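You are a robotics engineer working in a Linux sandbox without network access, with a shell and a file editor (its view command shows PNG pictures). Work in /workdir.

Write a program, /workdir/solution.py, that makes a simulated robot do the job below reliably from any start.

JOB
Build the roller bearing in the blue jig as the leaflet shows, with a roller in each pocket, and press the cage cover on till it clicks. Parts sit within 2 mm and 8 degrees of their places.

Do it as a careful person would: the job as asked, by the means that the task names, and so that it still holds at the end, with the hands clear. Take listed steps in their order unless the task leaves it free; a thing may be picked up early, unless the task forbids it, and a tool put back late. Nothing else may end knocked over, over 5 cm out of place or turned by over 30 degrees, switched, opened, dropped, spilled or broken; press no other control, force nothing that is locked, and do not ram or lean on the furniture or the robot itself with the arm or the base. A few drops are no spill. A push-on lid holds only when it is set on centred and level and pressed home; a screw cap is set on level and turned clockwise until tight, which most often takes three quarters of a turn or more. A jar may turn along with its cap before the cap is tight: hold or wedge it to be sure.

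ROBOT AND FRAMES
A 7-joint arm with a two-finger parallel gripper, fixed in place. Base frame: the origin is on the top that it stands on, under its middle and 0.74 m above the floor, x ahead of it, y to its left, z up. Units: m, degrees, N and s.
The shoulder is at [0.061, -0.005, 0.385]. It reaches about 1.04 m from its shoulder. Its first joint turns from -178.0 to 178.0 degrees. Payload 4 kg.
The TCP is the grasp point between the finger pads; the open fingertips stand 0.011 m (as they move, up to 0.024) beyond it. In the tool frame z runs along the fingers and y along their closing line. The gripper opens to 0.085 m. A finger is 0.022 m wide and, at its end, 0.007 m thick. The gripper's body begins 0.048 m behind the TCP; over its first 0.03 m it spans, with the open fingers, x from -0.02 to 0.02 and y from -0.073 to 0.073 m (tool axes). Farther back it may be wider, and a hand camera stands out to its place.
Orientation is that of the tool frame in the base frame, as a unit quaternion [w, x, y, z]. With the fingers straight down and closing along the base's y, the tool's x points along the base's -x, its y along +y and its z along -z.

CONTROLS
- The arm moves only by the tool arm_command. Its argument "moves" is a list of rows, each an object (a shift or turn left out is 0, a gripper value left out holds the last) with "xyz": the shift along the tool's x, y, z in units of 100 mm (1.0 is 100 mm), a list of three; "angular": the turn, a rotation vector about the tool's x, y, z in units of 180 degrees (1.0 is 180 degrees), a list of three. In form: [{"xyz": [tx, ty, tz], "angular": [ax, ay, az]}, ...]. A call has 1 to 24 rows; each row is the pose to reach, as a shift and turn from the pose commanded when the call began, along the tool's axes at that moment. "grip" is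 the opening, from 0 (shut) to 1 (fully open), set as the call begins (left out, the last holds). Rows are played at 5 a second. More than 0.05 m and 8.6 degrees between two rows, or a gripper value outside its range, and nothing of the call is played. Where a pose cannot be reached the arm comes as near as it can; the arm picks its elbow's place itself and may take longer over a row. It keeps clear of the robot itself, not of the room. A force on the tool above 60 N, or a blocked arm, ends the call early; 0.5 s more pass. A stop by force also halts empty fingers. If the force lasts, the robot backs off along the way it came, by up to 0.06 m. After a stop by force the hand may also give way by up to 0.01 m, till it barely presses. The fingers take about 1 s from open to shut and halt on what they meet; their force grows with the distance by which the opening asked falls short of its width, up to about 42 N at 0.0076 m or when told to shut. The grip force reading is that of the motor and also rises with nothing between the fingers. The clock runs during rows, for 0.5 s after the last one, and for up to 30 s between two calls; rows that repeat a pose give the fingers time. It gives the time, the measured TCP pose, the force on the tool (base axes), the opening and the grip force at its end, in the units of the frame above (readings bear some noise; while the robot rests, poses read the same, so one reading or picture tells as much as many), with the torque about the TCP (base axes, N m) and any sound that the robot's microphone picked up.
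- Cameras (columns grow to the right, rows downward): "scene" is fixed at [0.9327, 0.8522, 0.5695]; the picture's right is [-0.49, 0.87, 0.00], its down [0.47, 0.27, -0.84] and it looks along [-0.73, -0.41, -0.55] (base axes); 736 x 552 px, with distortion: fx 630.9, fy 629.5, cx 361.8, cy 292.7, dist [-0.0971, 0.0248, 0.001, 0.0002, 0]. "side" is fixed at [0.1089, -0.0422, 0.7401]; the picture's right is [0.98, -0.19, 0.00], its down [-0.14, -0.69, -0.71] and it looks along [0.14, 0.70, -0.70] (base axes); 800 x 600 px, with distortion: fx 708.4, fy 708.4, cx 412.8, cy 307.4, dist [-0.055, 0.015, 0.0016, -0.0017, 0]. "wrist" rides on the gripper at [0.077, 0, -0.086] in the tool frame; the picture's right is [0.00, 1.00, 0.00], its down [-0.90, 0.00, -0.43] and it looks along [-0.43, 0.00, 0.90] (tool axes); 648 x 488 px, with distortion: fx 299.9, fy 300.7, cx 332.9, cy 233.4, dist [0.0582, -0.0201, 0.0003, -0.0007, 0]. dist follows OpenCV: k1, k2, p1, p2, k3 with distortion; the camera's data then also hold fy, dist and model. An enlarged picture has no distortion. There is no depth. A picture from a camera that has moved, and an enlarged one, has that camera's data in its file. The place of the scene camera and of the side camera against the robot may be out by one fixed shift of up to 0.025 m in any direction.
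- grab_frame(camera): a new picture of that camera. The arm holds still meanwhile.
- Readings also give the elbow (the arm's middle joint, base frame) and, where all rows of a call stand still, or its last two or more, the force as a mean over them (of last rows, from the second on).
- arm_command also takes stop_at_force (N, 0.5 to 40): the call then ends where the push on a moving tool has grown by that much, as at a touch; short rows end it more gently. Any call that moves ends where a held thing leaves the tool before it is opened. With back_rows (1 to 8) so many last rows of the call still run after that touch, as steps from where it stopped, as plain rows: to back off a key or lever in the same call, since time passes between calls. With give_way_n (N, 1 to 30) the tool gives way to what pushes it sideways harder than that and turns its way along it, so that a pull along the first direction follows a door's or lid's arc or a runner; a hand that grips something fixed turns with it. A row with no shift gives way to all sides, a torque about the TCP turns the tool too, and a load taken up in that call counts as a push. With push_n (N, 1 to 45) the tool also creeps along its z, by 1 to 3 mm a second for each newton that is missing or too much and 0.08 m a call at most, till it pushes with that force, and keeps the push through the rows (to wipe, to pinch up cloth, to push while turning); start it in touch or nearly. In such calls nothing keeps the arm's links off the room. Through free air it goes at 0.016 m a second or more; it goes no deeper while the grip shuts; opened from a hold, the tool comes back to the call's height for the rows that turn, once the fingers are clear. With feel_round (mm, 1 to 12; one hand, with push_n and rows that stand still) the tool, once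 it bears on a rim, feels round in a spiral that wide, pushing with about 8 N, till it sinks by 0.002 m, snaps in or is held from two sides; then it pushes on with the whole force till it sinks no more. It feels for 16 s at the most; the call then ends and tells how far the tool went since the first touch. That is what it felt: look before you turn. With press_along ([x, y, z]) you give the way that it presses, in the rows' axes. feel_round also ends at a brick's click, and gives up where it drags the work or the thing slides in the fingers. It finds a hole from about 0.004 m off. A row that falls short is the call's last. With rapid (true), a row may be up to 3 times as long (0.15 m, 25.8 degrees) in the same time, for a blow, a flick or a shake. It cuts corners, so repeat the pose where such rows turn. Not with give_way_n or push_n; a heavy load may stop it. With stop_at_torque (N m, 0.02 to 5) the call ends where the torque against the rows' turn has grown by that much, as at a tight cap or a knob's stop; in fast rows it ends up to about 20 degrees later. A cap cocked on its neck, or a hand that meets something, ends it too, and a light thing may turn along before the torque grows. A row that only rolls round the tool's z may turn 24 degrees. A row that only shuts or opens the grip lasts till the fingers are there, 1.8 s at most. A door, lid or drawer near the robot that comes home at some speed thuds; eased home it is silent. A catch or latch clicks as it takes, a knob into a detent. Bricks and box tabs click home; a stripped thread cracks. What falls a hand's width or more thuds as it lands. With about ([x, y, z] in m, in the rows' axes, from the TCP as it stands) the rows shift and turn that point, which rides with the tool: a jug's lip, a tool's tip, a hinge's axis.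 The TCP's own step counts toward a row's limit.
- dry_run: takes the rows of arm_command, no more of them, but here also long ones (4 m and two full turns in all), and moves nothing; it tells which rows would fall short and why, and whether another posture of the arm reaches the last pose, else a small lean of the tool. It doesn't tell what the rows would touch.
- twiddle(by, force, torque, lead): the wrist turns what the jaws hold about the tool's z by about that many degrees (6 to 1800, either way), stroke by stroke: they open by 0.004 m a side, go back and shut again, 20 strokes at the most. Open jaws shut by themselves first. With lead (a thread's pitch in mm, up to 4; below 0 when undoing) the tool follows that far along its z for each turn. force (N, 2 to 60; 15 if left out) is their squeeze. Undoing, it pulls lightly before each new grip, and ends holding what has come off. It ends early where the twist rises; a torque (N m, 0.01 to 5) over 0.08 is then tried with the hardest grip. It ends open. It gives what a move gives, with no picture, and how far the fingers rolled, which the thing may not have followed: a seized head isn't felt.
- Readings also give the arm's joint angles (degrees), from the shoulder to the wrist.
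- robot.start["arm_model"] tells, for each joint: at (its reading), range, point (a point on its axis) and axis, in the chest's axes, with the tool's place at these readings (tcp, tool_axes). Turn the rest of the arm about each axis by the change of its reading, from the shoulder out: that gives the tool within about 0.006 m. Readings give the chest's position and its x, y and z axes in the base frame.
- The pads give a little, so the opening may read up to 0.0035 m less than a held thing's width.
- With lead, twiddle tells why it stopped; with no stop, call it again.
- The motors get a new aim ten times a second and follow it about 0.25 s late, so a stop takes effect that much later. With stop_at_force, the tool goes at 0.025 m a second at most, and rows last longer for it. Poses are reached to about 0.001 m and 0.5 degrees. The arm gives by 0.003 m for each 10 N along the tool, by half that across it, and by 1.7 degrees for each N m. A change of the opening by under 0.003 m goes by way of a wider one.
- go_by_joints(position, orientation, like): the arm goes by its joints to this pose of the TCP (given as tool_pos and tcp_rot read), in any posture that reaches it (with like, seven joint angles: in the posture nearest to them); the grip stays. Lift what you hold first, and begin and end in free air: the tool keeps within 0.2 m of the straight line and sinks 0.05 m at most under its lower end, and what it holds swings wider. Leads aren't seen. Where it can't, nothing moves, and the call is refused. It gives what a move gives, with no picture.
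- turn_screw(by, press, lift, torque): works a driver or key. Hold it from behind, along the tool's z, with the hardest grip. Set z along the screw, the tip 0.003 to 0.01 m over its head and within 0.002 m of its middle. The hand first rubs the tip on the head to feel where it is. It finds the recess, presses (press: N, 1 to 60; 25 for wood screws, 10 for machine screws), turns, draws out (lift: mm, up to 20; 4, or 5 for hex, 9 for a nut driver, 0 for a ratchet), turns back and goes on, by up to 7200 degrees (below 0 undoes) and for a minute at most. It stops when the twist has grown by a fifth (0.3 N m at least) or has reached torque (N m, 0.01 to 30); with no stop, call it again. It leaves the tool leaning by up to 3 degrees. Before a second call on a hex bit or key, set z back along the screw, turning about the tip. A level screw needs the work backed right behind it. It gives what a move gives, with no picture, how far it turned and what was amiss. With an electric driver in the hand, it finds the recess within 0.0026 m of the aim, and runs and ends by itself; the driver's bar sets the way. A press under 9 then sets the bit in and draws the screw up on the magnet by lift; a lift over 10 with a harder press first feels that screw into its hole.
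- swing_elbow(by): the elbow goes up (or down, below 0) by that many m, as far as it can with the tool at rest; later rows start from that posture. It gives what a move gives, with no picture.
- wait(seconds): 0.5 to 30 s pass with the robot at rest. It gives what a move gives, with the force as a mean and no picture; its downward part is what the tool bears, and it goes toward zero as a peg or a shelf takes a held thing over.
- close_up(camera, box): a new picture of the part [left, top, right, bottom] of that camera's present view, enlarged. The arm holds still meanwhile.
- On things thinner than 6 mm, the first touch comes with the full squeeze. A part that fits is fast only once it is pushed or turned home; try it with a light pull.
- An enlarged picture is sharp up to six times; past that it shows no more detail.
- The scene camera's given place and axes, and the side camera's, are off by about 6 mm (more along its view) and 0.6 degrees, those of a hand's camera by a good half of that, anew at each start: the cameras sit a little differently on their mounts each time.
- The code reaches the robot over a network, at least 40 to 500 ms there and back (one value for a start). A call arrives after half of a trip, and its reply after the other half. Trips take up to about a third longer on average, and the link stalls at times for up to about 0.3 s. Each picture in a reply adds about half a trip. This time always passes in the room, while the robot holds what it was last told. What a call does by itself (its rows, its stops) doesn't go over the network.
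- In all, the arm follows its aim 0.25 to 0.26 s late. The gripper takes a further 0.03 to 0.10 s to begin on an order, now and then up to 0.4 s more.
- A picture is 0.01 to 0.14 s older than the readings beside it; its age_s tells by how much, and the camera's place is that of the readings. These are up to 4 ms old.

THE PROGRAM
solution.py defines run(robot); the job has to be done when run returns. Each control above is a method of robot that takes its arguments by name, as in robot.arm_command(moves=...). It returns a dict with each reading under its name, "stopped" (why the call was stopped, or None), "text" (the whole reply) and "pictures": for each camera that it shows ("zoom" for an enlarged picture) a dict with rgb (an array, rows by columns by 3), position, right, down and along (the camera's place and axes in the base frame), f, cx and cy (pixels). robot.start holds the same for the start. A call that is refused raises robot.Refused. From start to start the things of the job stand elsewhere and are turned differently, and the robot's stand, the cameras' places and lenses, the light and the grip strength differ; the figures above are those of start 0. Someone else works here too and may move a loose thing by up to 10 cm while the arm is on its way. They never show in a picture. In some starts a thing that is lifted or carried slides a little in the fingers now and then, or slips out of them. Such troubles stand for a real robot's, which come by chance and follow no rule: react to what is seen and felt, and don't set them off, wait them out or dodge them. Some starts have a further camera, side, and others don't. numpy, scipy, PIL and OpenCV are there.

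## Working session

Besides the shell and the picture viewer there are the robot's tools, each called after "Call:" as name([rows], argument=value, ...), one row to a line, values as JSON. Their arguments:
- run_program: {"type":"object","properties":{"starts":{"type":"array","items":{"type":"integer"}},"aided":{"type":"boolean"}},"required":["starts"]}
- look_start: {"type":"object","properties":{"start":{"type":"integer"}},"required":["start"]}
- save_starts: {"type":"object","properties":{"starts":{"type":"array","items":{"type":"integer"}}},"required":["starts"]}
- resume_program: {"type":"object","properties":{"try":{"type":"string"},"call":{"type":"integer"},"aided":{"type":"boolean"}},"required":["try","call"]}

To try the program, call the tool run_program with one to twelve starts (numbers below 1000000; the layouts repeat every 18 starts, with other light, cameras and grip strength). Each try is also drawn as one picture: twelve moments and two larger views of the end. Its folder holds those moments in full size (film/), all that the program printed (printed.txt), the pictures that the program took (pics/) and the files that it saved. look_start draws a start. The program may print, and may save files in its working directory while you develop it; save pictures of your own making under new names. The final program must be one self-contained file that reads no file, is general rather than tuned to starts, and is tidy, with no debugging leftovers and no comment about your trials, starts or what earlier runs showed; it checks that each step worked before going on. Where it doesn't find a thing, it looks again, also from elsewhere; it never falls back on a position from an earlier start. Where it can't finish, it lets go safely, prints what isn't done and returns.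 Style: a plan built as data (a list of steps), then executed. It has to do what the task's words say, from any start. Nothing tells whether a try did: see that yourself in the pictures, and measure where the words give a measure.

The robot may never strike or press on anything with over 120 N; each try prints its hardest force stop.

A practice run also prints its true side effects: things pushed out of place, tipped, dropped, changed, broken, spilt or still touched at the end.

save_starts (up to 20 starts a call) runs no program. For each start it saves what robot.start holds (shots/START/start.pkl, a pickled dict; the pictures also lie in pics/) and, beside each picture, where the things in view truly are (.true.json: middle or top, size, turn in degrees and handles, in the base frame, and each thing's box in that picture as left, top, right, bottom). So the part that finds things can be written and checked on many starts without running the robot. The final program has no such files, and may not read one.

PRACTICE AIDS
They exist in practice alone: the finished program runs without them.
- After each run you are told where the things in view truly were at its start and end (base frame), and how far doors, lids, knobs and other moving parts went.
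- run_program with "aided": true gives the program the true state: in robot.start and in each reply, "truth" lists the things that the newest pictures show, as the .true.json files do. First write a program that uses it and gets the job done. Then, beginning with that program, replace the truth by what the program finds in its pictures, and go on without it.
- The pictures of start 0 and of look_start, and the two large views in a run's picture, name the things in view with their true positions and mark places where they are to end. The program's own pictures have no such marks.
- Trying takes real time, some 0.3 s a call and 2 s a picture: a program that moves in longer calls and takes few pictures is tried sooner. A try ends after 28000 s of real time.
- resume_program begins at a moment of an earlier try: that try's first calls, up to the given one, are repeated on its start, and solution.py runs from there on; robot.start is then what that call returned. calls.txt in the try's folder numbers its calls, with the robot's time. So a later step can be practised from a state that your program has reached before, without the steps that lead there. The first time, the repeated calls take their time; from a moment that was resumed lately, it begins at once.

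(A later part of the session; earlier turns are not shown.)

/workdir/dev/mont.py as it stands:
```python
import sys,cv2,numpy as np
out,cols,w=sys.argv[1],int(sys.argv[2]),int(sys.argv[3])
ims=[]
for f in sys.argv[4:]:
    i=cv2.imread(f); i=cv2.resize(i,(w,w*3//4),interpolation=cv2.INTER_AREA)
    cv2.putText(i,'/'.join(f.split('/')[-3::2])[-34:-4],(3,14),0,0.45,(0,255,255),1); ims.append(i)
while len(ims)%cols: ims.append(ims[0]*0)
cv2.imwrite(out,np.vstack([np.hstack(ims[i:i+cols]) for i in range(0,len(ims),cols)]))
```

View /tmp/m1051.png

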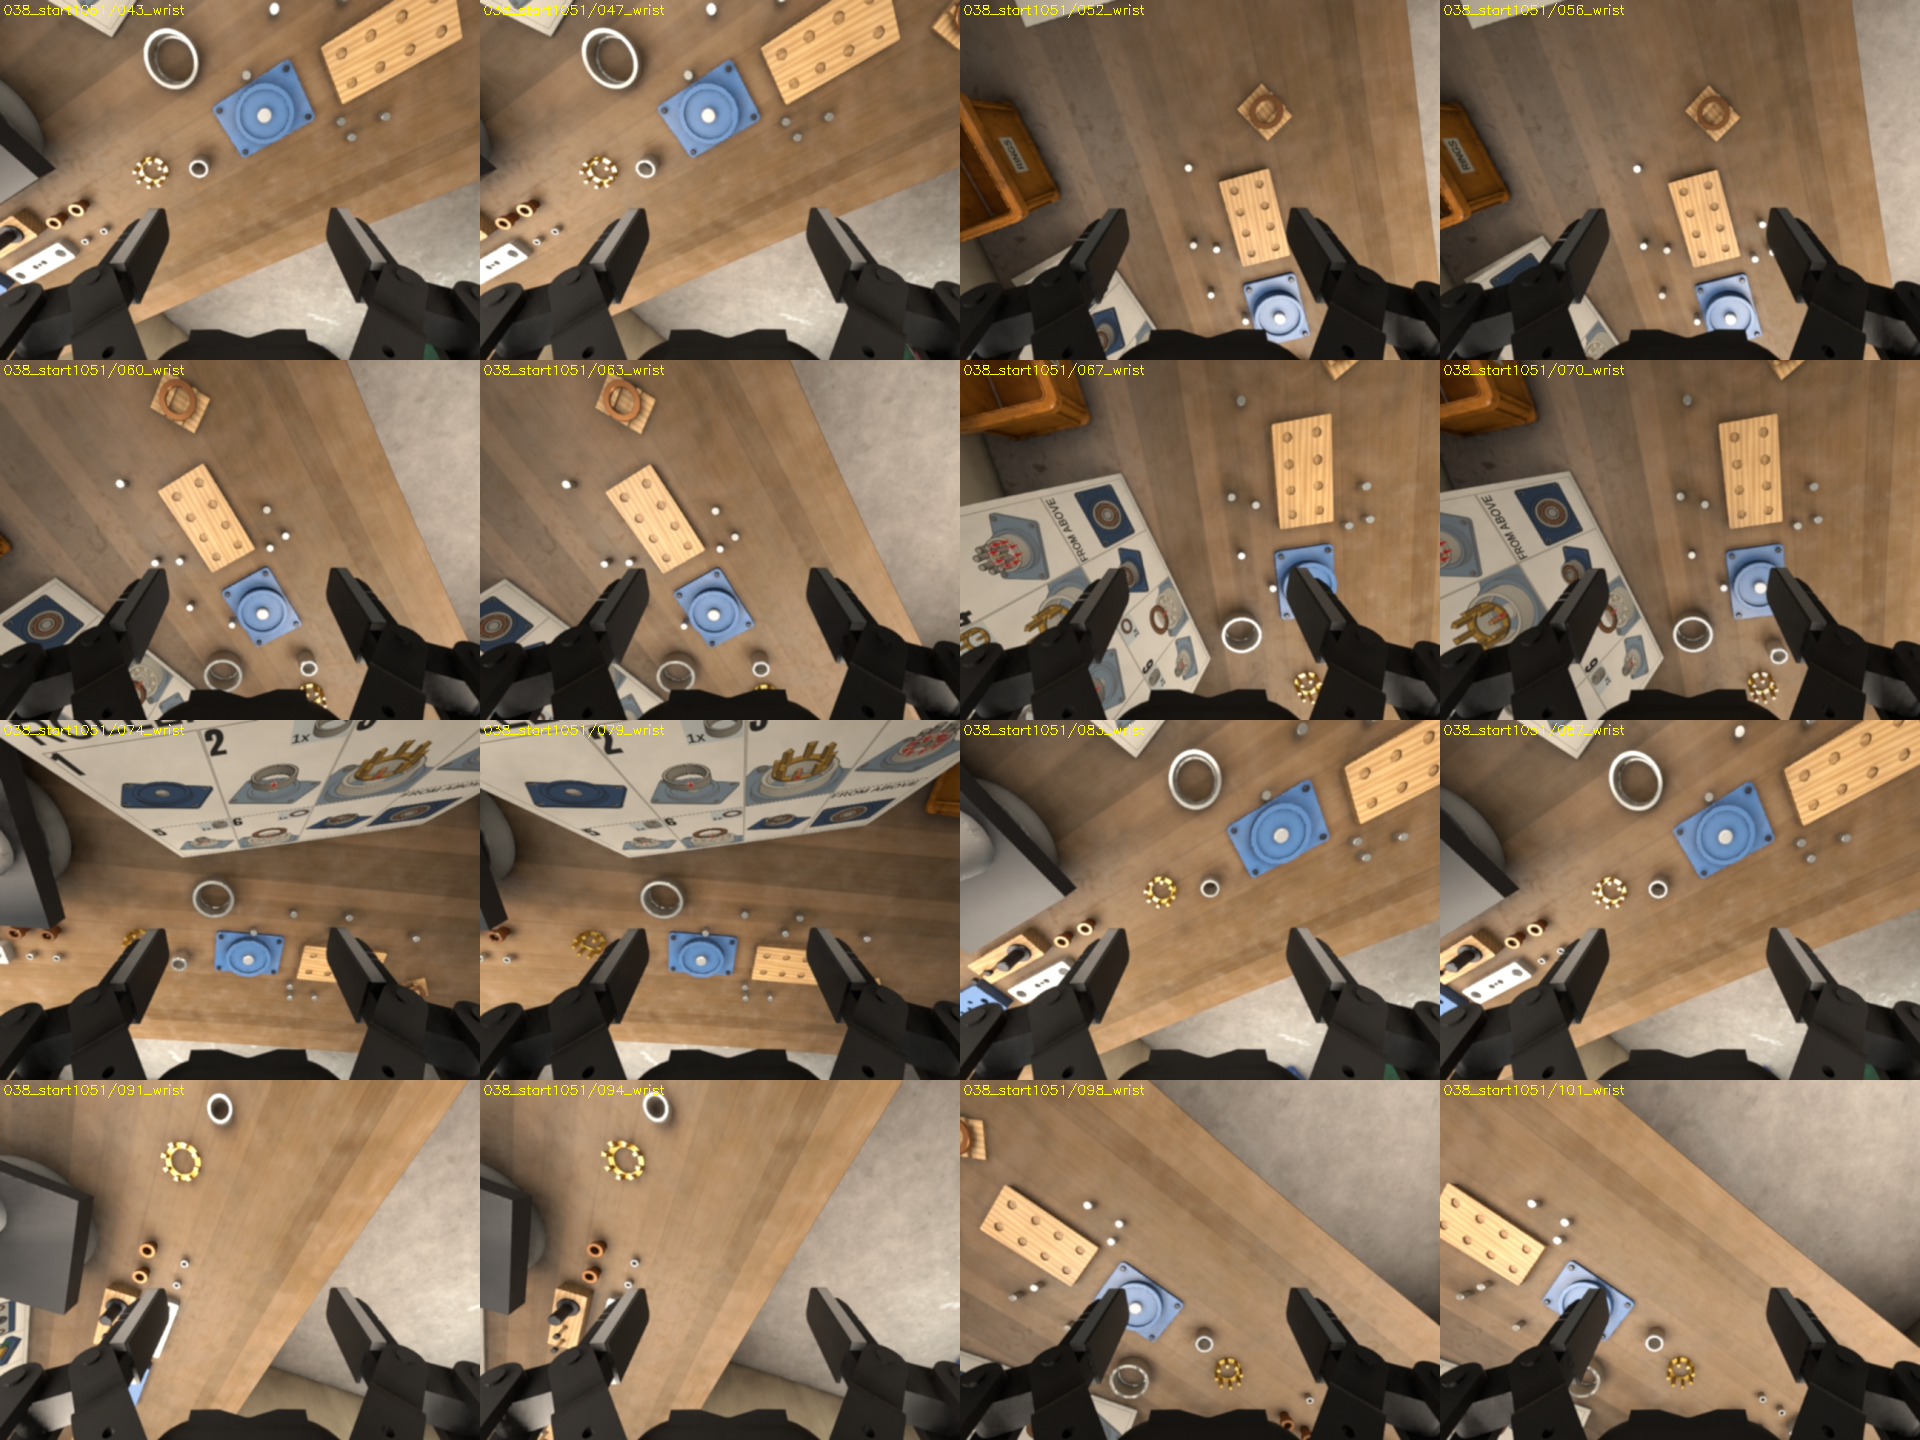

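```bash
cd /workdir/dev; cat e_task.py
```

```text
# ---------------------------------------------------------------- the work

LOOKOUT = 0.32        # height of the TCP for views of the whole bench
CRUISE = 0.11         # height of the TCP on the way from one thing to the next
STANDOFF = 45 * MM    # from here the hand goes straight in along its fingers
SQUEEZE = 8 * MM
# Views of the jig for the calibration: roll and tilt in degrees, distance and sideways shift.
JIG_VIEWS = ((0, 0, 0.2, 0.1), (0, 0, 0.13, -0.1), (90, 0, 0.13, 0.08), (90, 0, 0.045, 0), (30, -15, 0.085, -0.05),
             (-30, 22, 0.1, 0.06), (-90, 0, 0.045, 0), (-90, 0, 0.13, -0.08))


class Fitter:
    """Carries out the steps of the plan."""

    def __init__(self, robot):
        self.robot = robot
        self.arm = Arm(robot)
        self.camera = HandCamera(self.arm)
        self.lookouts = jig_lookouts(robot.start["pictures"])
        self.bench = None
        self.held = None      # the part in the fingers, in the tool frame
        self.width = 0.0      # its width between them
        self.source = None    # the tool pose at which it was taken
        self.offered = None   # the step whose part has been brought over the jig
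        self.setbacks = []    # sightings, once for each time that they have been followed in vain
        self.found = []       # the parts that have been made out from close by
        self.chosen = []      # the tool poses at which parts were to be taken, set down or fitted
        self.mishaps = []     # those of them with which an attempt has failed

    # ---- looking

    def approach(self):
        """Comes towards the work. The hand may begin close to a wall or the leaflet, so it hardly turns as yet."""
        arm = self.arm
        height = max(arm.aim[2], LOOKOUT)
        goal = at_height(arm.aim + 0.6 * (self.lookouts[0] - arm.aim), height)
        roll = np.clip(arm.reply["joint angles"][6], -140, 140) * DEG
        arm.move(arm.leaned(at_height(arm.aim, height), arm.aim_axes), exact=False)
        arm.move(arm.leaned(goal, tool_axes(arm.azimuth(goal) + roll)), exact=False)

    def overview(self, point, side=0.0, radius=None):
        """A picture from high over the point; given a radius, an enlarged one."""
        arm = self.arm
        azimuth = arm.azimuth(point)
        # The wrist stays well out from the shoulder; near things are seen past the side of the fingers.
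        distance = np.clip(apart(point, arm.shoulder), 0.36, 0.9)
        axes = tool_axes(azimuth, 12 * DEG) if distance > 0.46 else tool_axes(azimuth + 90 * DEG)
        position, axes = arm.leaned(at_height(arm.shoulder, 0.0) + distance * heading(azimuth), axes, LOOKOUT)
        if self.bench:
            position = self.bench.confined(position)
        pose = arm.leaned(at_height(position + side * axes[:, 1], LOOKOUT), axes)
        arm.travel(*pose, LOOKOUT, opening=FULL_OPENING, exact=False)
        return self.camera.close_up(point, radius) if radius else self.camera.whole()

    def look(self, point, radius, ahead, sides):
        """Enlarged pictures of the point from places side by side; shifts count towards the jig."""
        arm = self.arm
        position, axes = arm.leaned(point, tool_axes(arm.azimuth(point)), ahead)
        across = axes[:, 1] * np.copysign(1, axes[:, 1] @ (self.bench.centre - point))
        views = []
        for side in sides:
            arm.travel(*arm.leaned(position + side * across, axes), CRUISE, opening=FULL_OPENING, exact=False)
            views.append(self.camera.close_up(point, radius))
        return views

    def sight_jig(self):
        """A blue plate that shows the jig's peg and bolts. A place that was of no use is not looked from again."""
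        while self.lookouts:
            lookout = self.lookouts.pop(0)
            for plate in blue_plates([self.overview(lookout)], lookout)[:4]:
                marks = find_marks(self.camera.close_up(plate.centre, 0.11), plate)
                debug("plate", lookout, plate, len(marks))
                if len(marks) >= 3:
                    self.lookouts.insert(0, lookout)
                    return plate
        raise Trouble("no blue jig is in view")

    def find_jig(self):
        arm, jig, views = self.arm, self.sight_jig(), []
        for roll, tilt, ahead, side in JIG_VIEWS:
            axes = tool_axes(arm.azimuth(jig.foot) + roll * DEG, tilt * DEG)
            arm.move(arm.leaned(at_height(jig.foot, 20 * MM) + side * axes[:, 1], axes, ahead))
            views.append(self.camera.close_up(at_height(jig.foot, 10 * MM), 95 * MM))
            tag(kind='calib', jig=(jig.foot, bearing_of(jig.axes[:, 0])))
        self.bench = Bench(calibrate(self.camera, views, jig))

    def survey(self):
        bench = self.bench
        outward = self.arm.azimuth(bench.centre)
        # Each survey looks from other places than the one before.
        ring = 0.27 * spokes(6) @ turn((25 * DEG * len(bench.surveys) - outward) * Z)
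        spots = [bench.centre, bench.centre + 0.42 * bench.along, *(bench.centre + ring)]
        views = []
        for spot, side in product(spots, (-0.03, 0.03)):
            views.append(self.overview(spot, side))
            tag(kind='survey', jig=(bench.centre, bench.yaw))
        self.arm.move(self.arm.leaned(at_height(bench.centre, LOOKOUT), tool_axes(outward)), exact=False)
        bench.survey(views)
        debug("sighted", [(p.kind.name, round(float(p.match), 2), (p.foot / MM).round().tolist()) for p in bench.sighted[:18]])

    def identify(self, views, sighting, reach):
        grounds = [at_height(sighting.centre, level) for level in self.bench.levels(sighting.centre, reach)]
        tag(kind='examine', sighting=(sighting.kind.name, grounds), reach=reach)
        return recognise(views, sighting.kind, grounds, reach)

    def examine(self, sighting):
        """Measures a sighted part from close by; None if no such part is there."""
        views = self.look(sighting.centre, sighting.kind.radius + 30 * MM, 0.1, (0.06, 0.0))
        part = self.identify(views, sighting, 15 * MM)
        debug("examined", part)
        return right_way_round(views, part) if part.match > RECOGNISED else None

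    def examine_warily(self, sighting):
        """The same, but with a first look from high up: a faint sighting may be some tall thing."""
        views = [self.overview(sighting.centre, side, sighting.kind.radius + 40 * MM) for side in (-0.04, 0.04)]
        part = self.identify(views, sighting, 28 * MM)
        debug("from afar", sighting.centre / MM, sighting.match, part)
        in_reach = self.arm.overreach(part.centre, tool_axes(self.arm.azimuth(part.centre), 55 * DEG)) <= 0
        return self.examine(part) if part.match > SUSPECTED and in_reach else None

    def promise(self, sighting):
        """Near 1 for a clear sighting close to the work that has not been followed in vain."""
        failures = sum(map(sighting.is_like, self.setbacks))
        return min(sighting.match, 1.2) - apart(sighting.centre, self.bench.middle) - 0.15 * failures

    def find(self, kind):
        """The part of this kind that is next to be taken."""
        bench = self.bench
        sightings = sorted((part for part in bench.sighted if part.kind is kind), key=self.promise, reverse=True)
        # A part that was found before but could not be taken gets another turn when the rest come to nothing.
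        for sighting in sightings[:3] + [rest for rest in sightings[3:] if any(map(rest.is_like, self.found))]:
            self.setbacks.append(sighting)
            part = self.examine(sighting) if sighting.match > 1 else self.examine_warily(sighting)
            if part:
                self.found.append(part)
                bench.sighted.remove(sighting)
                bench.account_for(part)
                return part
            self.setbacks += [sighting] * 3
        raise Trouble(f"no {kind.name} was found")

    def find_stray(self, kind):
        """A part of this kind that has come down on the jig outside any seat, if there is one."""
        bench, reach = self.bench, NEST.radius + 0.35 * kind.radius
        if kind is not ROLLER and any(part.kind is kind and self.promise(part) > 0.8 for part in bench.sighted):
            return None
        views = self.look(at_height(bench.centre, 40 * MM), 55 * MM + kind.radius, 90 * MM, (-0.05, 0.0, 0.05))
        others = [bench.displaced(seat) for seat in bench.fitted if seat.kind is kind]
        for view, other in product(views, others):
            view.hide(other.place(kind.height * Z + (kind.radius + MM) * spokes(16)))
        levels = np.arange(kind.seat if kind is ROLLER else kind.seat % (3 * MM), bench.top + 3.5 * MM, 3 * MM)
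        part = recognise(views, kind, [at_height(bench.centre, level) for level in levels], reach)
        tag(kind='stray', part=kind.name, jig=(bench.centre, bench.yaw), fitted=[p.centre for p in bench.fitted])
        debug("stray", part, (part.centre - bench.centre) / MM)
        if part.match < CERTAIN or any(norm(part.centre - other.centre) < 1.8 * kind.radius for other in others):
            return None
        for seat in (bench.seat(kind, pocket) for pocket in range(POCKETS)):
            if norm(part.centre - bench.displaced(seat).centre) < 2 * MM and not part.inverted:
                bench.fitted.append(seat)
                return None
        bench.account_for(part)
        return right_way_round(views, part)

    # ---- taking and setting down

    def awkwardness(self, position, axes):
        """What a tool pose costs for twisting the wrist, and for being much like one that has failed."""
        repeats = sum(norm(position - point) < 50 * MM and np.abs(np.diag(axes.T @ other)).min() > 0.95
                      for point, other in self.mishaps)
        return 0.3 * abs(self.arm.roll(position, axes)) + 7 * repeats

    def choose(self, choices, obstacles):
        """Of (cost, poses, width, result) choices, the result that is cheapest, within reach and clear."""
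        arm, best, lowest = self.arm, None, np.inf
        choices = [(cost + self.awkwardness(*poses[0]), poses, *rest) for cost, poses, *rest in choices
                   if arm.overreach(*poses[0]) == 0]
        for cost, poses, width, result in sorted(choices, key=lambda choice: choice[0]):
            if cost >= lowest:
                break
            way = [(position - back * axes[:, 2], axes)
                   for position, axes in poses for back in (STANDOFF, 0.3 * STANDOFF, 0.0)]
            if not all(arm.reaches(*pose) for pose in way):
                continue
            room = min(self.bench.room(obstacles, *pose, width) for pose in way)
            cost += 2.5 * max(4 - room / MM, 0)
            if room > MM and cost < lowest and arm.admits(*poses[0]):
                best, lowest = result, cost
                self.chosen.append(poses[0])
        debug("chosen", lowest, best)
        return best

    def grip_for(self, part):
        """The best way to take the part; None if the hand cannot get at it."""
        settled = self.bench.settled(part)
        choices = [(grip.cost, [grip.pose(settled)], grip.width, grip) for grip in grips(part)]
        return self.choose(choices, self.bench.obstacles(part.centre, part.kind.radius))

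    def take(self, part):
        """Grips the part and lifts it."""
        arm, bench, kind, grip = self.arm, self.bench, part.kind, self.grip_for(part)
        if grip is None:
            raise Trouble(f"the hand cannot get at the {kind.name}")
        position, axes = grip.pose(part)
        arm.travel(position - STANDOFF * axes[:, 2], axes, CRUISE, opening=grip.width + GAP)
        part = measure([self.camera.close_up(part.centre, kind.radius + 15 * MM)], part)
        debug("last look", part)
        if part.match < 0.7 * RECOGNISED:
            raise Trouble(f"the {kind.name} is no longer where it was")
        position, _ = self.source = grip.pose(bench.settled(part))
        arm.creep(position, step=3 * MM)
        if norm(arm.position - position) > 3 * MM:
            raise Trouble(f"the fingers met something beside the {kind.name}")
        self.width = grip.width
        arm.grip(grip.width - SQUEEZE)
        self.held = part.relative_to(arm.position, arm.axes)
        debug("gripped", arm.opening / MM, arm.reply["grip_force"], (arm.position - position) / MM, self.held.centre / MM, arm.reply["force"])
        if not self.holding():
            raise Trouble(f"the fingers missed the {kind.name}")
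        part = replace(part, centre=part.centre - self.held.centre[1] * arm.axes[:, 1])
        seen = measure([self.camera.close_up(part.centre, kind.radius + 12 * MM)], part)
        debug("in grip", seen)
        self.held = (seen if seen.match > RECOGNISED else part).relative_to(arm.position, arm.axes)
        tag(kind='hand', held=(kind.name, self.held.centre, self.held.axes))
        lifted = arm.aim + 6 * MM * Z
        arm.move(arm.leaned(lifted, axes), arm.leaned(lifted - 0.7 * STANDOFF * axes[:, 2], axes), step=10 * MM)

    def holding(self):
        return self.held is not None and -4.5 * MM < self.arm.opening - self.width < 2 * MM

    def measure_held(self):
        """Measures the part anew in the fingers, where it may have slid down; tells whether it is made out."""
        arm, kind = self.arm, self.held.kind
        if not self.holding():
            raise Trouble(f"the {kind.name} has left the fingers")
        part = self.held.carried(arm.position, arm.axes)
        view = self.camera.close_up(part.centre, kind.radius + 14 * MM)
        tag(kind='hand', held=(kind.name, self.held.centre, self.held.axes))
        fits = []
        for drop, pivot in product(range(0, 10, 1), [0] if kind is ROLLER else [0, -6, 6]):
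            guess = Part(kind, part.centre - drop * MM * Z, turn(pivot * DEG * arm.axes[:, 1]) @ part.axes)
            fit = refine([view], guess, GRIPPED)
            fits.append((fit.match - 0.02 * norm(fit.centre - part.centre) / MM, fit))
        fit = max(fits, key=lambda scored: scored[0])[1]
        debug("held", arm.opening / MM, self.held.centre / MM, (fit.centre - part.centre) / MM, fit)
        if fit.match > RECOGNISED:
            self.held = fit.relative_to(arm.position, arm.axes)
        return fit.match > RECOGNISED

    def can_stand(self):
        """Whether the held part's underside can be turned to the bench."""
        along = self.held.axis[2]
        return (-along if self.held.kind.back else abs(along)) > np.cos(58 * DEG)

    def resting_pose(self, ground, yaw, lying=False):
        """The tool pose at which the held part stands or lies on this point."""
        held = self.held
        if lying:
            down, height = unit(Z - held.axis * held.axis[2]), held.kind.radius
        else:
            down, height = held.axis * np.sign(held.axis[2]), held.kind.height / 2
        axes = tool_axes(yaw) @ turn(swing(down, Z))
        return ground + height * Z - axes @ held.centre, axes

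    def release(self):
        """Opens the fingers a little and draws them back."""
        self.arm.grip(max(self.width, self.arm.opening) + GAP)
        self.held = None
        self.arm.back_off(STANDOFF)

    def parking_choices(self, lying):
        """Free spots for the held part from which the next grip can be made."""
        arm, kind = self.arm, self.held.kind
        for spot, room in zip(*self.bench.clearings()):
            if room < max(kind.radius + 14 * MM, 29 * MM) or not 0.3 < apart(spot, arm.shoulder) < 0.66:
                continue
            cost = 2 * apart(spot, arm.aim) + 60 * max(kind.radius + 45 * MM - room, 0)
            for yaw in arm.azimuth(spot) + np.arange(-90, 91, 30) * DEG:
                pose = self.resting_pose(spot, yaw, lying)
                part = self.held.carried(*pose)
                if not lying:
                    yield cost, [pose], self.width, (spot, yaw)
                for grip in righting_grips(part) if lying else ():
                    yield cost + 10 * grip.cost, [pose, grip.pose(part)], self.width, (spot, yaw)

    def park(self):
        """Sets the held part down where it can be gripped better; returns it as a sighting."""
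        arm, bench, kind = self.arm, self.bench, self.held.kind
        obstacles = bench.obstacles(bench.centre, WORK_RADIUS)
        lying = not self.can_stand() and abs(self.held.axis[2]) < np.cos(32 * DEG)
        choice = self.choose(self.parking_choices(lying), obstacles)
        # The fingers may keep a part that was taken lying from standing; it is then laid down at a handier angle.
        if choice is None and not lying and self.held.carried(*self.source).lying:
            lying = True
            choice = self.choose(self.parking_choices(lying), obstacles)
        if choice is None:
            raise Trouble(f"there is no free spot for the {kind.name}")
        spot, yaw = choice
        arm.travel(*arm.leaned(*self.resting_pose(spot + 38 * MM * Z, yaw, lying)), CRUISE)
        self.measure_held()
        arm.feel(self.resting_pose(spot + 3 * MM * Z, yaw, lying)[0], step=3 * MM)
        arm.feel(self.resting_pose(spot - 4 * MM * Z, yaw, lying)[0], step=0.6 * MM, force=2.5)
        part = self.held.carried(arm.position, arm.axes)
        debug("parked", part, spot / MM)
        if part.centre[2] - part.half_height > 8 * MM:
            bench.sighted.append(replace(standing(kind, spot), match=2.0))
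            raise Trouble(f"something is in the way under the {kind.name}")
        self.release()
        return part

    def put_back(self):
        """Sets the held part down where it was taken."""
        position, axes = self.source
        self.arm.travel(position - STANDOFF * axes[:, 2], axes, CRUISE)
        self.arm.feel(position)
        self.release()

    def fetch(self, part):
        """Takes the part, setting it down and gripping it anew until it is held by its top."""
        kind = part.kind
        for _ in range(5):
            self.take(part)
            if not part.lying and self.can_stand() and self.shortfall() < kind.sink:
                return
            part = self.examine(self.park())
            if part is None:
                raise Trouble(f"the {kind.name} is not where it was set down")
        raise Trouble(f"the {kind.name} cannot be gripped by its top")

    # ---- fitting

    def shortfall(self):
        """How far over its seat the held part still is when the fingers are down on the rim."""
        kind = self.held.kind
        position, axes = self.resting_pose(kind.seat * Z, 0.0)
        rim = NEST.height if kind is OUTER_RING else OUTER_RING.seat + OUTER_RING.height
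        return rim + 0.5 * MM - lowest_point(hand_boxes(self.width)[:2], position, axes)

    def insert(self, seat):
        """Lowers the held part into the mouth of its seat, brings it over its proper place and lets go."""
        arm, bench, kind = self.arm, self.bench, seat.kind
        mouth, top = bench.displaced(seat).foot, bench.top

        def pose(yaw, place, height):
            if kind is CAGE:
                axes = self.resting_pose(place, yaw)[1]
                yaw += wrap(bench.yaw - bearing_of(axes @ self.held.axes[:, 0]), POCKET_ANGLE)
            return self.resting_pose(at_height(place, height), yaw)

        # A pocket forgives more along its radius, which is the way that the camera judges worse.
        yaws = bearing_of(seat.centre - bench.centre) + np.arange(0, 360, 180 if kind is ROLLER else 30) * DEG
        heights = kind.seat + max(self.shortfall(), 0.0) + 4 * MM, top + 15 * MM
        choices = [(0.0, [pose(yaw, mouth, height) for height in heights], self.width, yaw) for yaw in yaws]
        yaw = self.choose(choices, bench.obstacles(mouth, kind.radius))
        if yaw is None:
            raise Trouble(f"the hand cannot bring the {kind.name} to its seat")
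        arm.travel(*pose(yaw, mouth, top + 15 * MM), CRUISE)
        if not self.measure_held():
            raise Trouble(f"the {kind.name} is not made out in the fingers")
        arm.move(pose(yaw, mouth, top + 4 * MM), step=6 * MM)
        depth = kind.seat + max(self.shortfall(), 0.0)
        *stages, entered = (pose(yaw, mouth, max(height, depth + 2 * MM))[0]
                            for height in (top + 2 * MM, top - 2.5 * MM, depth))
        if all(arm.creep(stage, force=5) for stage in stages):
            debug("over", (arm.position - stages[-1]) / MM)
            arm.feel(entered, force=5)
        debug("lowered", (arm.position - entered) / MM, arm.reply["force"], (depth - kind.seat) / MM)
        if arm.position[2] > entered[2] + 2.5 * MM and self.holding():
            arm.push_down(8, feel_round=2.5, press_along=(-arm.aim_axes[2]).tolist())
            debug("felt round", (arm.position - entered) / MM, arm.reply["force"])
        if arm.position[2] > entered[2] + 2.5 * MM:
            raise Trouble(f"the {kind.name} does not go in")
        # With the fingers off the rim, a roller in its pocket takes the cage along, back into line with the jig.
        above = pose(yaw, seat.centre, depth + 1.5 * MM)[0]
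        if apart(arm.position, above) > MM:
            if arm.position[2] < above[2] - MM:
                arm.creep(at_height(arm.position, above[2]), step=MM, force=10)
            arm.aim = arm.position
            arm.feel(above, step=MM, force=10)
        arm.feel(above - 2.5 * MM * Z, force=5)
        debug("down", (arm.position - above) / MM, arm.reply["force"])
        self.release()

    def inspect(self, seat):
        """Looks whether the part sits in its seat, and how the cage is turned."""
        bench, kind = self.bench, seat.kind
        views = self.look(at_height(bench.centre, 45 * MM), 46 * MM, 65 * MM, (-0.05, 0.05))
        if kind in (CAGE, ROLLER):
            foot = at_height(bench.centre, CAGE.seat)
            guesses = [standing(CAGE, foot, bench.yaw + by * DEG) for by in range(-21, 22, 3)]
            cage = measure(views, slide(views, guesses, 3 * MM), FREE)
            debug("inspect", cage, (cage.centre - bench.centre) / MM)
            if cage.match > RECOGNISED:
                bench.cage = cage
        part = cage if kind is CAGE else vetted(views, measure(views, slide(views, [seat], 6 * MM), FREE))
        proud = part.centre[2] + part.half_height - kind.seat - kind.height
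        debug("inspect", part, (part.centre - seat.centre) / MM, proud / MM)
        if part.match > CERTAIN and -3 * MM < proud < (3.5 if kind is COVER else 2) * MM:
            bench.fitted.append(seat)
        return bench.is_filled(seat)

    def press(self, seat, force, **options):
        """Presses on a part's top with the fingertips; tells whether that is at its proper height."""
        arm, kind = self.arm, seat.kind
        opening = 2 * kind.face[0] + 1.5 * MM
        home = seat.foot + (kind.height + fingertip(opening)) * Z
        arm.travel(home + 25 * MM * Z, tool_axes(arm.azimuth(home)), CRUISE, opening=opening)
        arm.feel(home - 2 * MM * Z, step=MM)
        debug("touch", (arm.position[2] - home[2]) / MM, arm.sounds)
        if -1.5 * MM < arm.position[2] - home[2] < 10 * MM:
            arm.push_down(force, **options)
        proud = arm.position[2] - home[2]
        debug("pressed", force, proud / MM, arm.sounds)
        # The robot may take the parting of fingers and part for a slip and end this move early.
        arm.play(arm.path([(arm.aim + STANDOFF * Z, arm.aim_axes)], 8 * MM))
        arm.back_off(STANDOFF)
        return abs(proud) < 1.2 * MM

    def fit(self, kind, pocket=0):
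        """Brings one part into its seat; one that sticks on the way is pressed, one that lies astray is taken anew."""
        bench, seat, pressed = self.bench, self.bench.seat(kind, pocket), False
        for _ in range(5):
            stray = self.find_stray(kind) if self.offered == (kind, pocket) and not self.inspect(seat) else None
            if bench.is_filled(seat):
                return
            if stray and not pressed and apart(stray.centre, seat.centre) < 0.15 * kind.radius and stray.axis[2] > 0.99:
                pressed = True
                self.press(seat, 8, feel_round=2)
            else:
                self.fetch(stray if stray and self.grip_for(stray) else self.find(kind))
                self.offered = kind, pocket
                self.insert(seat)
        raise Trouble(f"the {kind.name} does not sit in its place")

    def press_cover(self):
        """Presses until the cover has clicked; before pressing harder, makes sure that it still lies right."""
        bench, seat = self.bench, self.bench.seat(COVER)
        for force in (15, 30, 45):
            if not bench.is_filled(seat):
                self.fit(COVER)
            home = self.press(seat, force)
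            if home and any(word in sound for sound in self.arm.sounds for word in ("click", "snap")):
                return
            bench.fitted.pop()
        raise Trouble("the cover does not click")

    def let_go(self):
        """Frees the hand after an attempt that failed."""
        if self.held and not self.holding():
            self.release()
        elif self.arm.aim[2] < CRUISE - 10 * MM:
            self.arm.back_off(STANDOFF)
        if self.held:
            try:
                self.park()
            except Trouble:
                self.put_back() if self.holding() else self.release()

    def start_afresh(self):
        self.mishaps += self.chosen[-1:]
        self.chosen.clear()
        self.let_go()
        if self.bench and self.bench.surveys:
            self.survey()

    def withdraw(self):
        self.let_go()
        if self.arm.aim[2] < 0.24:
            self.arm.move(self.arm.leaned(at_height(self.arm.aim, 0.25), self.arm.aim_axes), exact=False)


# ---------------------------------------------------------------- the plan

@dataclass(frozen=True)
class Step:
    name: str
    action: Callable
    arguments: tuple = ()
    attempts: int = 8


PLAN = [
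    Step("bring the hand over the work", Fitter.approach, attempts=2),
    Step("find the jig", Fitter.find_jig, attempts=3),
    Step("find the parts", Fitter.survey, attempts=3),
    Step("set the outer ring in the jig", Fitter.fit, (OUTER_RING,)),
    Step("set the cage in the outer ring", Fitter.fit, (CAGE,)),
    *(Step(f"put a roller in pocket {pocket + 1}", Fitter.fit, (ROLLER, pocket)) for pocket in range(POCKETS)),
    Step("set the inner ring between the rollers", Fitter.fit, (INNER_RING,)),
    Step("lay the cover on the cage", Fitter.fit, (COVER,)),
    Step("press the cover on till it clicks", Fitter.press_cover, attempts=3),
    Step("take the hand clear", Fitter.withdraw, attempts=3),
]


def carry_out(step, fitter):
    """Tries a step until it has worked; tells whether it has."""
    for attempt in range(step.attempts):
        try:
            debug("STEP", step.name, attempt)
            if attempt:
                fitter.start_afresh()
            step.action(fitter, *step.arguments)
            return True
        except (Trouble, fitter.robot.Refused, cv2.error, ValueError) as trouble:
            debug("TROUBLE", trouble, "" if isinstance(trouble, Trouble) else traceback.format_exc())
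            print(f"{step.name}: {trouble}")
    return False


def run(robot):
    fitter = Fitter(robot)
    for index, step in enumerate(PLAN):
        if not carry_out(step, fitter):
            carry_out(PLAN[-1], fitter)
            print("Not done: " + "; ".join(rest.name for rest in PLAN[index:-1] or [step]))
            return
    print("The bearing is built.")
```

```bash
cd /workdir/dev; cat b_parts.py; python3 mont.py /tmp/m1051b.png 4 480 $(for n in 151 154 158 161 165 168 227 230; do echo ../runs/038_start1051/pics/${n}_zoom.png; done)
```

```text
# ---------------------------------------------------------------- the parts and how they look

@dataclass(frozen=True)
class Kind:
    name: str
    radius: float
    height: float
    face: tuple = ()         # inner and outer radius of a round part's flat top
    seat: float = 0.0        # height of its foot in the finished bearing
    bite: float = 0.0        # how far down from its top the fingers hold it
    sink: float = 0.0        # how far it may sink into its seat after the fingers let go
    tint: tuple = (1, 0, 0)  # mix of log red, green and blue in which its top stands out
    back: tuple = ()         # the radii of its flat underside, if it has a wrong way up
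    glance: float = 0.35     # sine of the flattest view in which a lying part's end is measured
    sides: tuple = ()        # length and width of a rectangular thing


OUTER_RING = Kind("outer ring", 39.8 * MM, 28 * MM, face=(34.1 * MM, 38.85 * MM), back=(30.4 * MM, 38.85 * MM),
                  seat=20 * MM, bite=16 * MM, sink=0.5 * MM, tint=(0, 0.3, 0.7))
CAGE = Kind("cage", 29.1 * MM, 24 * MM, face=(22.45 * MM, 29.1 * MM), back=(20.1 * MM, 28.6 * MM),
            seat=20 * MM, bite=7 * MM, sink=13 * MM, tint=(0.3, 1.2, -1.2))
ROLLER = Kind("roller", 7 * MM, 20 * MM, face=(0, 6.08 * MM),
              seat=24 * MM, bite=8 * MM, sink=15 * MM, tint=(0.2, 0.3, 0.5))
INNER_RING = Kind("inner ring", 18.6 * MM, 33 * MM, face=(13.4 * MM, 16.85 * MM),
                  seat=20 * MM, bite=9 * MM, sink=8 * MM, tint=(0, 0.3, 0.7))
COVER = Kind("cage cover", 29.1 * MM, 6 * MM, face=(20.15 * MM, 28.65 * MM),
             seat=44 * MM, bite=8.5 * MM, sink=12 * MM, tint=(3.5, -3, 0), glance=0.0)
JIG = Kind("jig", 90 * MM, 8 * MM, sides=(146 * MM, 106 * MM))
BOARD = Kind("drilled board", 102 * MM, 16 * MM, sides=(179 * MM, 95 * MM))
BLOCK = Kind("ribbed block", 50 * MM, 6 * MM, sides=(80 * MM, 60 * MM))
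RIB = Kind("rib of the block", 31 * MM, 14 * MM, sides=(8 * MM, 60 * MM))
NEST = Kind("nest of the jig", 50 * MM, 25 * MM)
BOLT = Kind("bolt of the jig", 6.5 * MM, 13 * MM)
POCKETS = 8
POCKET_ANGLE = 2 * np.pi / POCKETS
PITCH_RADIUS = 25.85 * MM
POCKET_RADIUS = 7.3 * MM
POCKET_HALF_MOUTH = 13.7 * DEG
CHAMFER = 0.9 * MM
# How far a pose may be off along (mm) and about (degrees) three axes.
RESTING = (2, 2, 0.2, 0, 0, 5)
GRIPPED = (0.4, 0.4, 1.5, 2, 2, 2)
FREE = (3, 3, 3, 6, 6, 6)
SUSPECTED = 0.3      # the least match from afar that is worth a closer look
RECOGNISED = 0.45    # the least match of a part that is really there
CERTAIN = 0.5        # the same among the many edges in the jig


@dataclass(eq=False)
class Part:
    """A part's middle and axes; its own z runs along its axis."""
    kind: Kind
    centre: np.ndarray
    axes: np.ndarray
    match: float = 0.0

    @property
    def axis(self):
        return self.axes[:, 2]

    @property
    def lying(self):
        return abs(self.axis[2]) < 0.7

    @property
    def inverted(self):
        return bool(self.kind.back) and self.axis[2] <= -0.7

    @property
    def foot(self):
        return self.centre - self.axis * self.kind.height / 2

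    @property
    def half_height(self):
        return abs(self.axis[2]) * self.kind.height / 2 + norm(self.axis[:2]) * self.kind.radius

    def is_like(self, other):
        """Whether the other is of the same kind and at about the same place."""
        return other.kind is self.kind and apart(other.centre, self.centre) < 15 * MM

    def place(self, points):
        """Takes points measured from its foot, along its axes, to the base frame."""
        return self.foot + points @ self.axes.T

    def beside(self, points):
        """How far the points are from its outline, seen from above; below zero inside."""
        if self.kind.sides:
            return (np.abs((points - self.centre) @ self.axes[:, :2]) - np.array(self.kind.sides) / 2).max(-1)
        radius = max(0.6 * self.kind.height, 0.8 * self.kind.radius) if self.lying else self.kind.radius
        return apart(points, self.centre) - radius

    def carried(self, position, axes):
        """Takes it from the frame of this pose to the base frame."""
        return replace(self, centre=position + axes @ self.centre, axes=axes @ self.axes)

    def relative_to(self, position, axes):
        return self.carried(-position @ axes, axes.T)


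def standing(kind, foot, yaw=0.0):
    return Part(kind, foot + kind.height / 2 * Z, turn(yaw * Z))


def tipped(kind, ground, yaw, tilt, spin=0.0):
    """A part whose middle is over the ground point, with its top tipped towards yaw."""
    part = Part(kind, ground, turn(yaw * Z) @ turn(tilt * Y) @ turn(spin * Z))
    return replace(part, centre=ground + part.half_height * Z)


def spokes(count):
    return heading(np.arange(count) * 2 * np.pi / count)


def on_prong(points):
    """Which points, in the cage's frame, lie well between its pockets."""
    return apart(points[:, None], PITCH_RADIUS * spokes(POCKETS)).min(1) > POCKET_RADIUS + 0.5 * MM


@cache
def face_edges(kind, back=False):
    """Points, outward normals and tangents along the edges of the flat top or underside, in the part's frame."""
    if kind.sides:
        normals = np.repeat(spokes(4), 40, axis=0)
        tangents = np.cross(Z, normals)
        along = np.tile(np.linspace(-0.95, 0.95, 40), 4)[:, None]
        return (normals + along * tangents + Z) * [*kind.sides, kind.height] / 2, normals, tangents
    inner, outer = kind.back if back and kind.back else kind.face
    out = spokes(48 if kind is ROLLER else 192 if kind is CAGE else 96)
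    points, normals = out * outer, out
    if inner:
        points, normals = np.vstack([points, out * inner]), np.vstack([out, -out])
    if kind is CAGE and not back:
        solid = on_prong(points)
        walls = (PITCH_RADIUS * spokes(POCKETS)[:, None] + POCKET_RADIUS * spokes(48)).reshape(-1, 3)
        within = (norm(walls) > inner + 0.5 * MM) & (norm(walls) < outer - 0.5 * MM)
        points = np.vstack([points[solid], walls[within]])
        normals = np.vstack([normals[solid], -np.tile(spokes(48), (POCKETS, 1))[within]])
    return points + kind.height / (-2 if back else 2) * Z, normals, np.cross(Z, normals)


def mantle_edges(kind, eye):
    """The same round the piece of the part's mantle that is seen from the eye."""
    half = kind.height / 2 - min(kind.radius - kind.face[1], CHAMFER)
    spread = np.arccos(min(kind.radius / norm(eye[:2]), 1))
    line = np.linspace(-half + 4 * MM * (kind is CAGE), half, 4 if kind is COVER else 20)[:, None] * Z
    edges = []
    for end in (-1, 1):
        arc = heading(bearing_of(eye) + spread * np.linspace(-0.9, 0.9, 60 if kind.radius > kind.height else 20))
        sides = normals = [heading(bearing_of(eye) + end * spread)]
        if kind is CAGE:
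            arc = arc[on_prong(kind.radius * arc) | (end < 0)]
            sides = spokes(POCKETS) @ turn(end * POCKET_HALF_MOUTH * Z)
            sides = sides[sides @ eye > 1.5 * kind.radius]
            normals = np.cross(Z, sides)
        outward = unit(np.cross(unit(eye), np.cross(Z, arc))) * end
        edges.append((kind.radius * arc + end * half * Z, outward, np.cross(Z, arc)))
        edges += [(kind.radius * side + line, np.tile(normal, (len(line), 1)), np.tile(Z, (len(line), 1)))
                  for side, normal in zip(sides, normals)]
    return tuple(np.vstack(column) for column in zip(*edges))


def edges_of(part, view):
    """The edges by which the part is measured in this view, in the base frame."""
    eye = (view.position - part.centre) @ part.axes
    sets = [mantle_edges(part.kind, eye)] if part.lying else []
    if not part.lying or abs(unit(eye)[2]) >= part.kind.glance:
        sets.append(face_edges(part.kind, eye[2] < 0))
    points, normals, tangents = (np.vstack(column) @ part.axes.T for column in zip(*sets))
    return points + part.centre, normals, tangents


def stamp(offsets, weights, step):
    """A correlation kernel with the weights spread round these level offsets."""
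    half = int(np.abs(offsets[:, :2]).max() / step) + 2
    kernel = np.zeros((2 * half + 1, 2 * half + 1), np.float32)
    cell, share = np.divmod(offsets[:, :2] / step + half, 1)
    for corner in product((0, 1), repeat=2):
        column, row = (cell + corner).astype(int).T
        np.add.at(kernel, (row, column), weights * np.prod(1 - np.abs(share - corner), 1) / len(offsets))
    return kernel


def correlate(images, offsets, weights, step):
    return sum(cv2.filter2D(image.astype(np.float32), -1, stamp(offsets, weight, step), borderType=cv2.BORDER_CONSTANT)
               for image, weight in zip(images, weights))


def gradients(image):
    return cv2.Scharr(image, -1, 1, 0, scale=1 / 32), cv2.Scharr(image, -1, 0, 1, scale=1 / 32)


def blueness(colours):
    return (colours[..., 2] - colours[..., 0]) / (colours[..., 2] + colours[..., 0] + 30)


def greyness(colours):
    """1 for steel and the jig, 0 for brass, bronze and wood."""
    return np.interp(blueness(colours), (-0.23, -0.14), (0, 1))


def tinted(colours, kind):
    return np.log(colours + 12) @ np.array(kind.tint, np.float32)


def edge_field(colours, kind):
    """The way in which the kind's tint falls off, of nearly unit length at any clear edge."""
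    slope = np.array(gradients(tinted(colours, kind)))
    return -slope / (np.hypot(*slope) + 0.04)


def face_map(view, kind, grid, step):
    """How much the top of such a part shows at each point of the grid, and how much of it is in view."""
    colours, seen = view.sample(grid)
    offsets, normals, _ = face_edges(kind)
    return correlate(edge_field(colours, kind), offsets, normals.T, step), correlate([seen], offsets, [1], step)


def ring_map(view, kind, grid, step):
    """The same for a ring of the part's tint and size."""
    colours, seen = view.sample(grid)
    offsets = np.vstack([share * kind.radius * spokes(64) for share in (0.79, 0.93, 0.3, 1.37)])
    score = correlate([tinted(colours, kind)], offsets, [np.repeat([2, 2, -2, -2], 64)], step)
    return np.minimum(score, 1), correlate([seen], offsets, [1], step)


def patch_map(view, kind, grid, step):
    """The same for any small patch that stands out from all round it, as a lying part does."""
    colours, seen = view.sample(grid)
    size = np.hypot(kind.radius, kind.height / 2)
    shade = tinted(colours, kind) if kind is CAGE else np.log(colours.min(2) + 12)
    shade = cv2.GaussianBlur(shade, (0, 0), 0.2 * size / step)
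    width = int(1.5 * size / step) | 1
    score = cv2.morphologyEx(shade, cv2.MORPH_TOPHAT, cv2.getStructuringElement(cv2.MORPH_ELLIPSE, (width, width)))
    around = cv2.dilate(score, (stamp(1.4 * size * spokes(48), 1, step) > 0).astype(np.uint8))
    return np.tanh(1.5 * (score - 0.5 * around)), correlate([seen], 17 * MM * spokes(48), [1], step)


def peaks(views, scorer, kind, centre, half, step=1.5 * MM):
    """The places on a level square where the views together score best, as (score, point)."""
    grid = level_grid(centre, half, step).astype(np.float32)
    total, weights = np.zeros((2, *grid.shape[:2]))
    for view in views:
        coarse = view.sample(grid[::8, ::8])[1] & (unit(view.position - grid[::8, ::8])[..., 2] > 0.6)
        if coarse.any():
            window = tuple(slice(max(8 * i.min() - 8, 0), 8 * i.max() + 9) for i in np.nonzero(coarse))
            score, seen = scorer(view, kind, grid[window], step)
            weight = (seen > 0.97) * unit(view.position - grid[window])[..., 2] ** 3
            total[window] += weight * score
            weights[window] += weight
    score = total / (weights + 0.4)
    best = (score == ndimage.maximum_filter(score, int(2 * kind.radius / step))) & (score > 0.1)
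    return sorted(zip(score[best], grid[best].astype(float)), key=lambda peak: -peak[0])


def slide(views, guesses, reach, step=0.3 * MM):
    """Slides guesses that share one middle over a level square and returns the best match."""
    kind, centre = guesses[0].kind, guesses[0].centre
    level = centre[2] + abs(guesses[0].axis[2]) * kind.height / 2
    margin = 2 * MM + norm(guesses[0].axis[:2]) * kind.height
    grid = level_grid(at_height(centre, level), reach + kind.radius + margin, step)
    scores = np.zeros((len(guesses), *grid.shape[:2]))
    for view in views:
        colours, seen = view.sample(grid)
        if kind is COVER and guesses[0].lying:
            seen &= ndimage.minimum_filter(greyness(colours), 5) < 0.5
        gx, gy = gradients(np.log(cv2.GaussianBlur(colours, (0, 0), 0.8) + 12))
        xx, yy, xy = (gx * gx).sum(2), (gy * gy).sum(2), (gx * gy).sum(2)
        scale = seen / (xx + yy + 0.08 * np.sqrt(xx + yy) + 1e-5)
        for score, guess in zip(scores, guesses):
            points, _, tangents = edges_of(guess, view)
            flat = view.on_plane(view.project(points), level)
            angle = 2 * bearing_of(view.on_plane(view.project(points + 0.1 * MM * tangents), level) - flat)
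            score -= correlate([(xx - yy) * scale, 2 * xy * scale], flat - centre,
                               [np.cos(angle), np.sin(angle)], step) / len(views)
    scores[:, apart(grid, centre) > reach] = -1
    index, row, column = np.unravel_index(scores.argmax(), scores.shape)
    return replace(guesses[index], centre=at_height(grid[row, column], centre[2]), match=scores.max())


def nearest_edges(view, points, normals, window):
    """Along each normal: the way to the clearest edge within the window, its strength, and if it is in view."""
    step = min(0.5 * view.pixel_size(points.mean(0)), window / 4)
    ways = np.arange(-int(window / step) - 4, int(window / step) + 5) * step
    colours, seen = view.sample(points[:, None] + ways[:, None] * normals[:, None])
    slope = norm(ndimage.gaussian_filter1d(colours, 1.5, axis=1, order=1))
    slope *= view.pixel_size(points.mean(0)) / step / (colours.mean((1, 2))[:, None] + 25)
    crest = (slope >= np.roll(slope, 1, 1)) & (slope > np.roll(slope, -1, 1)) & (np.abs(ways) <= window)
    best = np.clip((slope * crest * (1 - 0.5 * (ways / window) ** 2)).argmax(1), 1, len(ways) - 2)
    each = np.arange(len(points))
    before, peak, after = (slope[each, best + i] for i in (-1, 0, 1))
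    between = np.clip((after - before) / np.maximum(4 * peak - 2 * before - 2 * after, 1e-9), -1, 1)
    return ways[best] + step * between, peak * crest[each, best], seen[each, best] & seen[:, len(ways) // 2]


def refine(views, part, slack, frame=np.eye(3), windows=(1.2, 0.8, 0.5, 0.4)):
    """Fits the part's pose to the edges in the views.

    `slack` is how far it may be off along (mm) and about (degrees) the frame's axes. The match is
    the share of its visible edges that are found where the pose has them.
    """
    slack = np.array(slack) * np.repeat([MM, DEG], 3)
    spent = np.zeros(6)
    for window in windows:
        slopes, misses, trust = [], [], []
        for view in views:
            points, normals, tangents = edges_of(part, view)
            way, strength, seen = nearest_edges(view, points, normals, window * MM)
            across = unit(np.cross(points - view.position, tangents))
            slopes.append(np.hstack([across @ frame, np.cross(points - part.centre, across) @ frame])[seen] * slack)
            misses.append((way * np.sum(across * normals, 1))[seen])
            trust.append(np.clip((strength[seen] - 0.015) / 0.04, 0, 1))
        slopes, misses, trust = np.vstack(slopes), np.concatenate(misses), np.concatenate(trust)
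        if len(misses) < 12:
            return replace(part, match=0.0)
        change = np.zeros(6)
        for spread in np.geomspace(window / 2, 0.07, 8) * MM:
            weight = trust / (1 + ((misses - slopes @ change) / spread) ** 2) / (0.2 * MM) ** 2
            change = np.linalg.solve(slopes.T * weight @ slopes + np.eye(6), slopes.T * weight @ misses - spent)
        spent += change
        shift, spin = (change * slack).reshape(2, 3) @ frame.T
        match = np.mean(trust * (np.abs(misses - slopes @ change) < 0.15 * MM))
        part = Part(part.kind, part.centre + shift, turn(spin) @ part.axes, match)
    return part


def measure(views, part, slack=RESTING, windows=(1.5, 0.8, 0.5, 0.4)):
    """Refines the pose in all views together; the match allows for each view being a little off."""
    slack = FREE if part.lying and part.kind is CAGE else slack
    fits = []
    # A fit may catch on the wrong edge of a chamfer, so a poor one is begun again from a little aside.
    for shift in (np.zeros(3), *(CHAMFER * spokes(6))):
        fit = refine(views, replace(part, centre=part.centre + shift), slack, windows=windows)
        fit.match = np.mean([refine([view], fit, [0.3] * 6, windows=(0.6, 0.4)).match for view in views])
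        fits.append(fit)
        if fit.match > 0.85:
            break
    return max(fits, key=lambda fit: fit.match)


def vetted(views, part):
    """Lowers the match of a roller that is not grey or a steep cover that is not bronze: such outlines are common."""
    if part.kind is not ROLLER and not (part.kind is COVER and part.lying):
        return part
    shares = []
    for view in views:
        outline, normals, _ = edges_of(part, view)
        inside = np.linspace(outline.mean(0), outline, 5)[1:-1] if part.kind is ROLLER else [outline - MM * normals]
        grey = greyness(view.sample(np.array(inside))[0]).mean()
        shares.append(grey if part.kind is ROLLER else 1 - grey)
    return replace(part, match=part.match * np.interp(np.mean(shares), (0.4, 0.85), (0, 1)))


def right_way_round(views, part):
    """The part; a lying outer ring perhaps end for end, as only the width of its faces tells its ends apart."""
    if part.kind is not OUTER_RING or not part.lying:
        return part
    ways = [part, replace(part, axes=part.axes * [1, -1, -1])]
    return max(ways, key=lambda way: measure(views, replace(way, kind=replace(part.kind, glance=0.0))).match)


def postures(kind, ground, tilt):
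    """Guesses at a part that is tipped by so many degrees, in every direction."""
    yaws = range(0, 360, 6 if tilt == 90 else 30 if tilt < 15 else 15) if tilt % 180 else [0]
    spins = range(0, 45, 9 if tilt else 3) if kind is CAGE and tilt <= 90 else [0]
    return [tipped(kind, ground, yaw * DEG, tilt * DEG, spin * DEG) for yaw, spin in product(yaws, spins)]


def nudged(views, part):
    """Brings a rough guess at a leaning part close enough for a fit, by small turns and rises."""
    ways = np.array(list(product((-1, 0, 1), (-1, 0, 1), (-1, 0, 1) if part.kind is CAGE else [0])))
    for step in (4, 3, 1.5):
        turned = part.axes @ turn(step * DEG * ways)
        tries = [slide(views, [Part(part.kind, part.centre + rise * Z, axes) for axes in turned], 4 * MM, 0.5 * MM)
                 for rise in np.array([-0.6, 0, 0.6]) * step * MM]
        part = max(tries, key=lambda guess: guess.match)
    return part


def recognise(views, kind, grounds, reach):
    """The best match for such a part near one of the ground points: upright, overturned or leaning."""
    def best(parts, count=1):
        return sorted(parts, key=lambda part: -part.match)[:count]

    def search(tilt):
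        # The rim of a large part moves far from one tipped guess to the next, so a coarse search is as good.
        step = 0.3 * MM if tilt % 180 == 0 else max(0.3 * MM if tilt == 90 else 0.7 * MM, kind.radius / 30)
        some = grounds[::2] if step > 0.7 * MM and len(grounds) > 5 else grounds
        return best([slide(views, postures(kind, ground, tilt), reach, step) for ground in some], 5)

    def fits(guesses, *options):
        for guess in guesses:
            # Streaks of light along a lying part look like its sides, so it is also tried beside them.
            for aside in np.arange(-3, 4) * 1.5 * MM if guess.lying else [0.0]:
                moved = replace(guess, centre=guess.centre + aside * np.cross(Z, guess.axis))
                yield vetted(views, measure(views, moved, *options))

    found = []
    for tilts in ([0, 180] if kind.back else [0], [] if kind is COVER else [90]):
        found = best([*found, *fits(best(sum(map(search, tilts), []), 5))])
        debug("level", tilts, found[0])
        if found[0].match > 0.75:
            return found[0]
    tilts = [6, 12, 18, 25, 32, 40, 48, 56, 65, 74, 82]
    rough = [search(tilt) for tilt in tilts + [180 - tilt for tilt in tilts if kind.back]]
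    guesses = best(sum(rough, []), 5)
    guesses += [nudged(views, guess) for guess in best([some[0] for some in rough], 8) if kind is not ROLLER]
    leaning = best(found + [part for part in fits(guesses, FREE, (2.5, 1.5, 0.8, 0.5, 0.4))
                            if part.centre[2] > part.half_height - 3 * MM])[0]
    debug("leaning", leaning)
    return leaning if leaning.match > max(found[0].match + 0.2, CERTAIN) else found[0]
```

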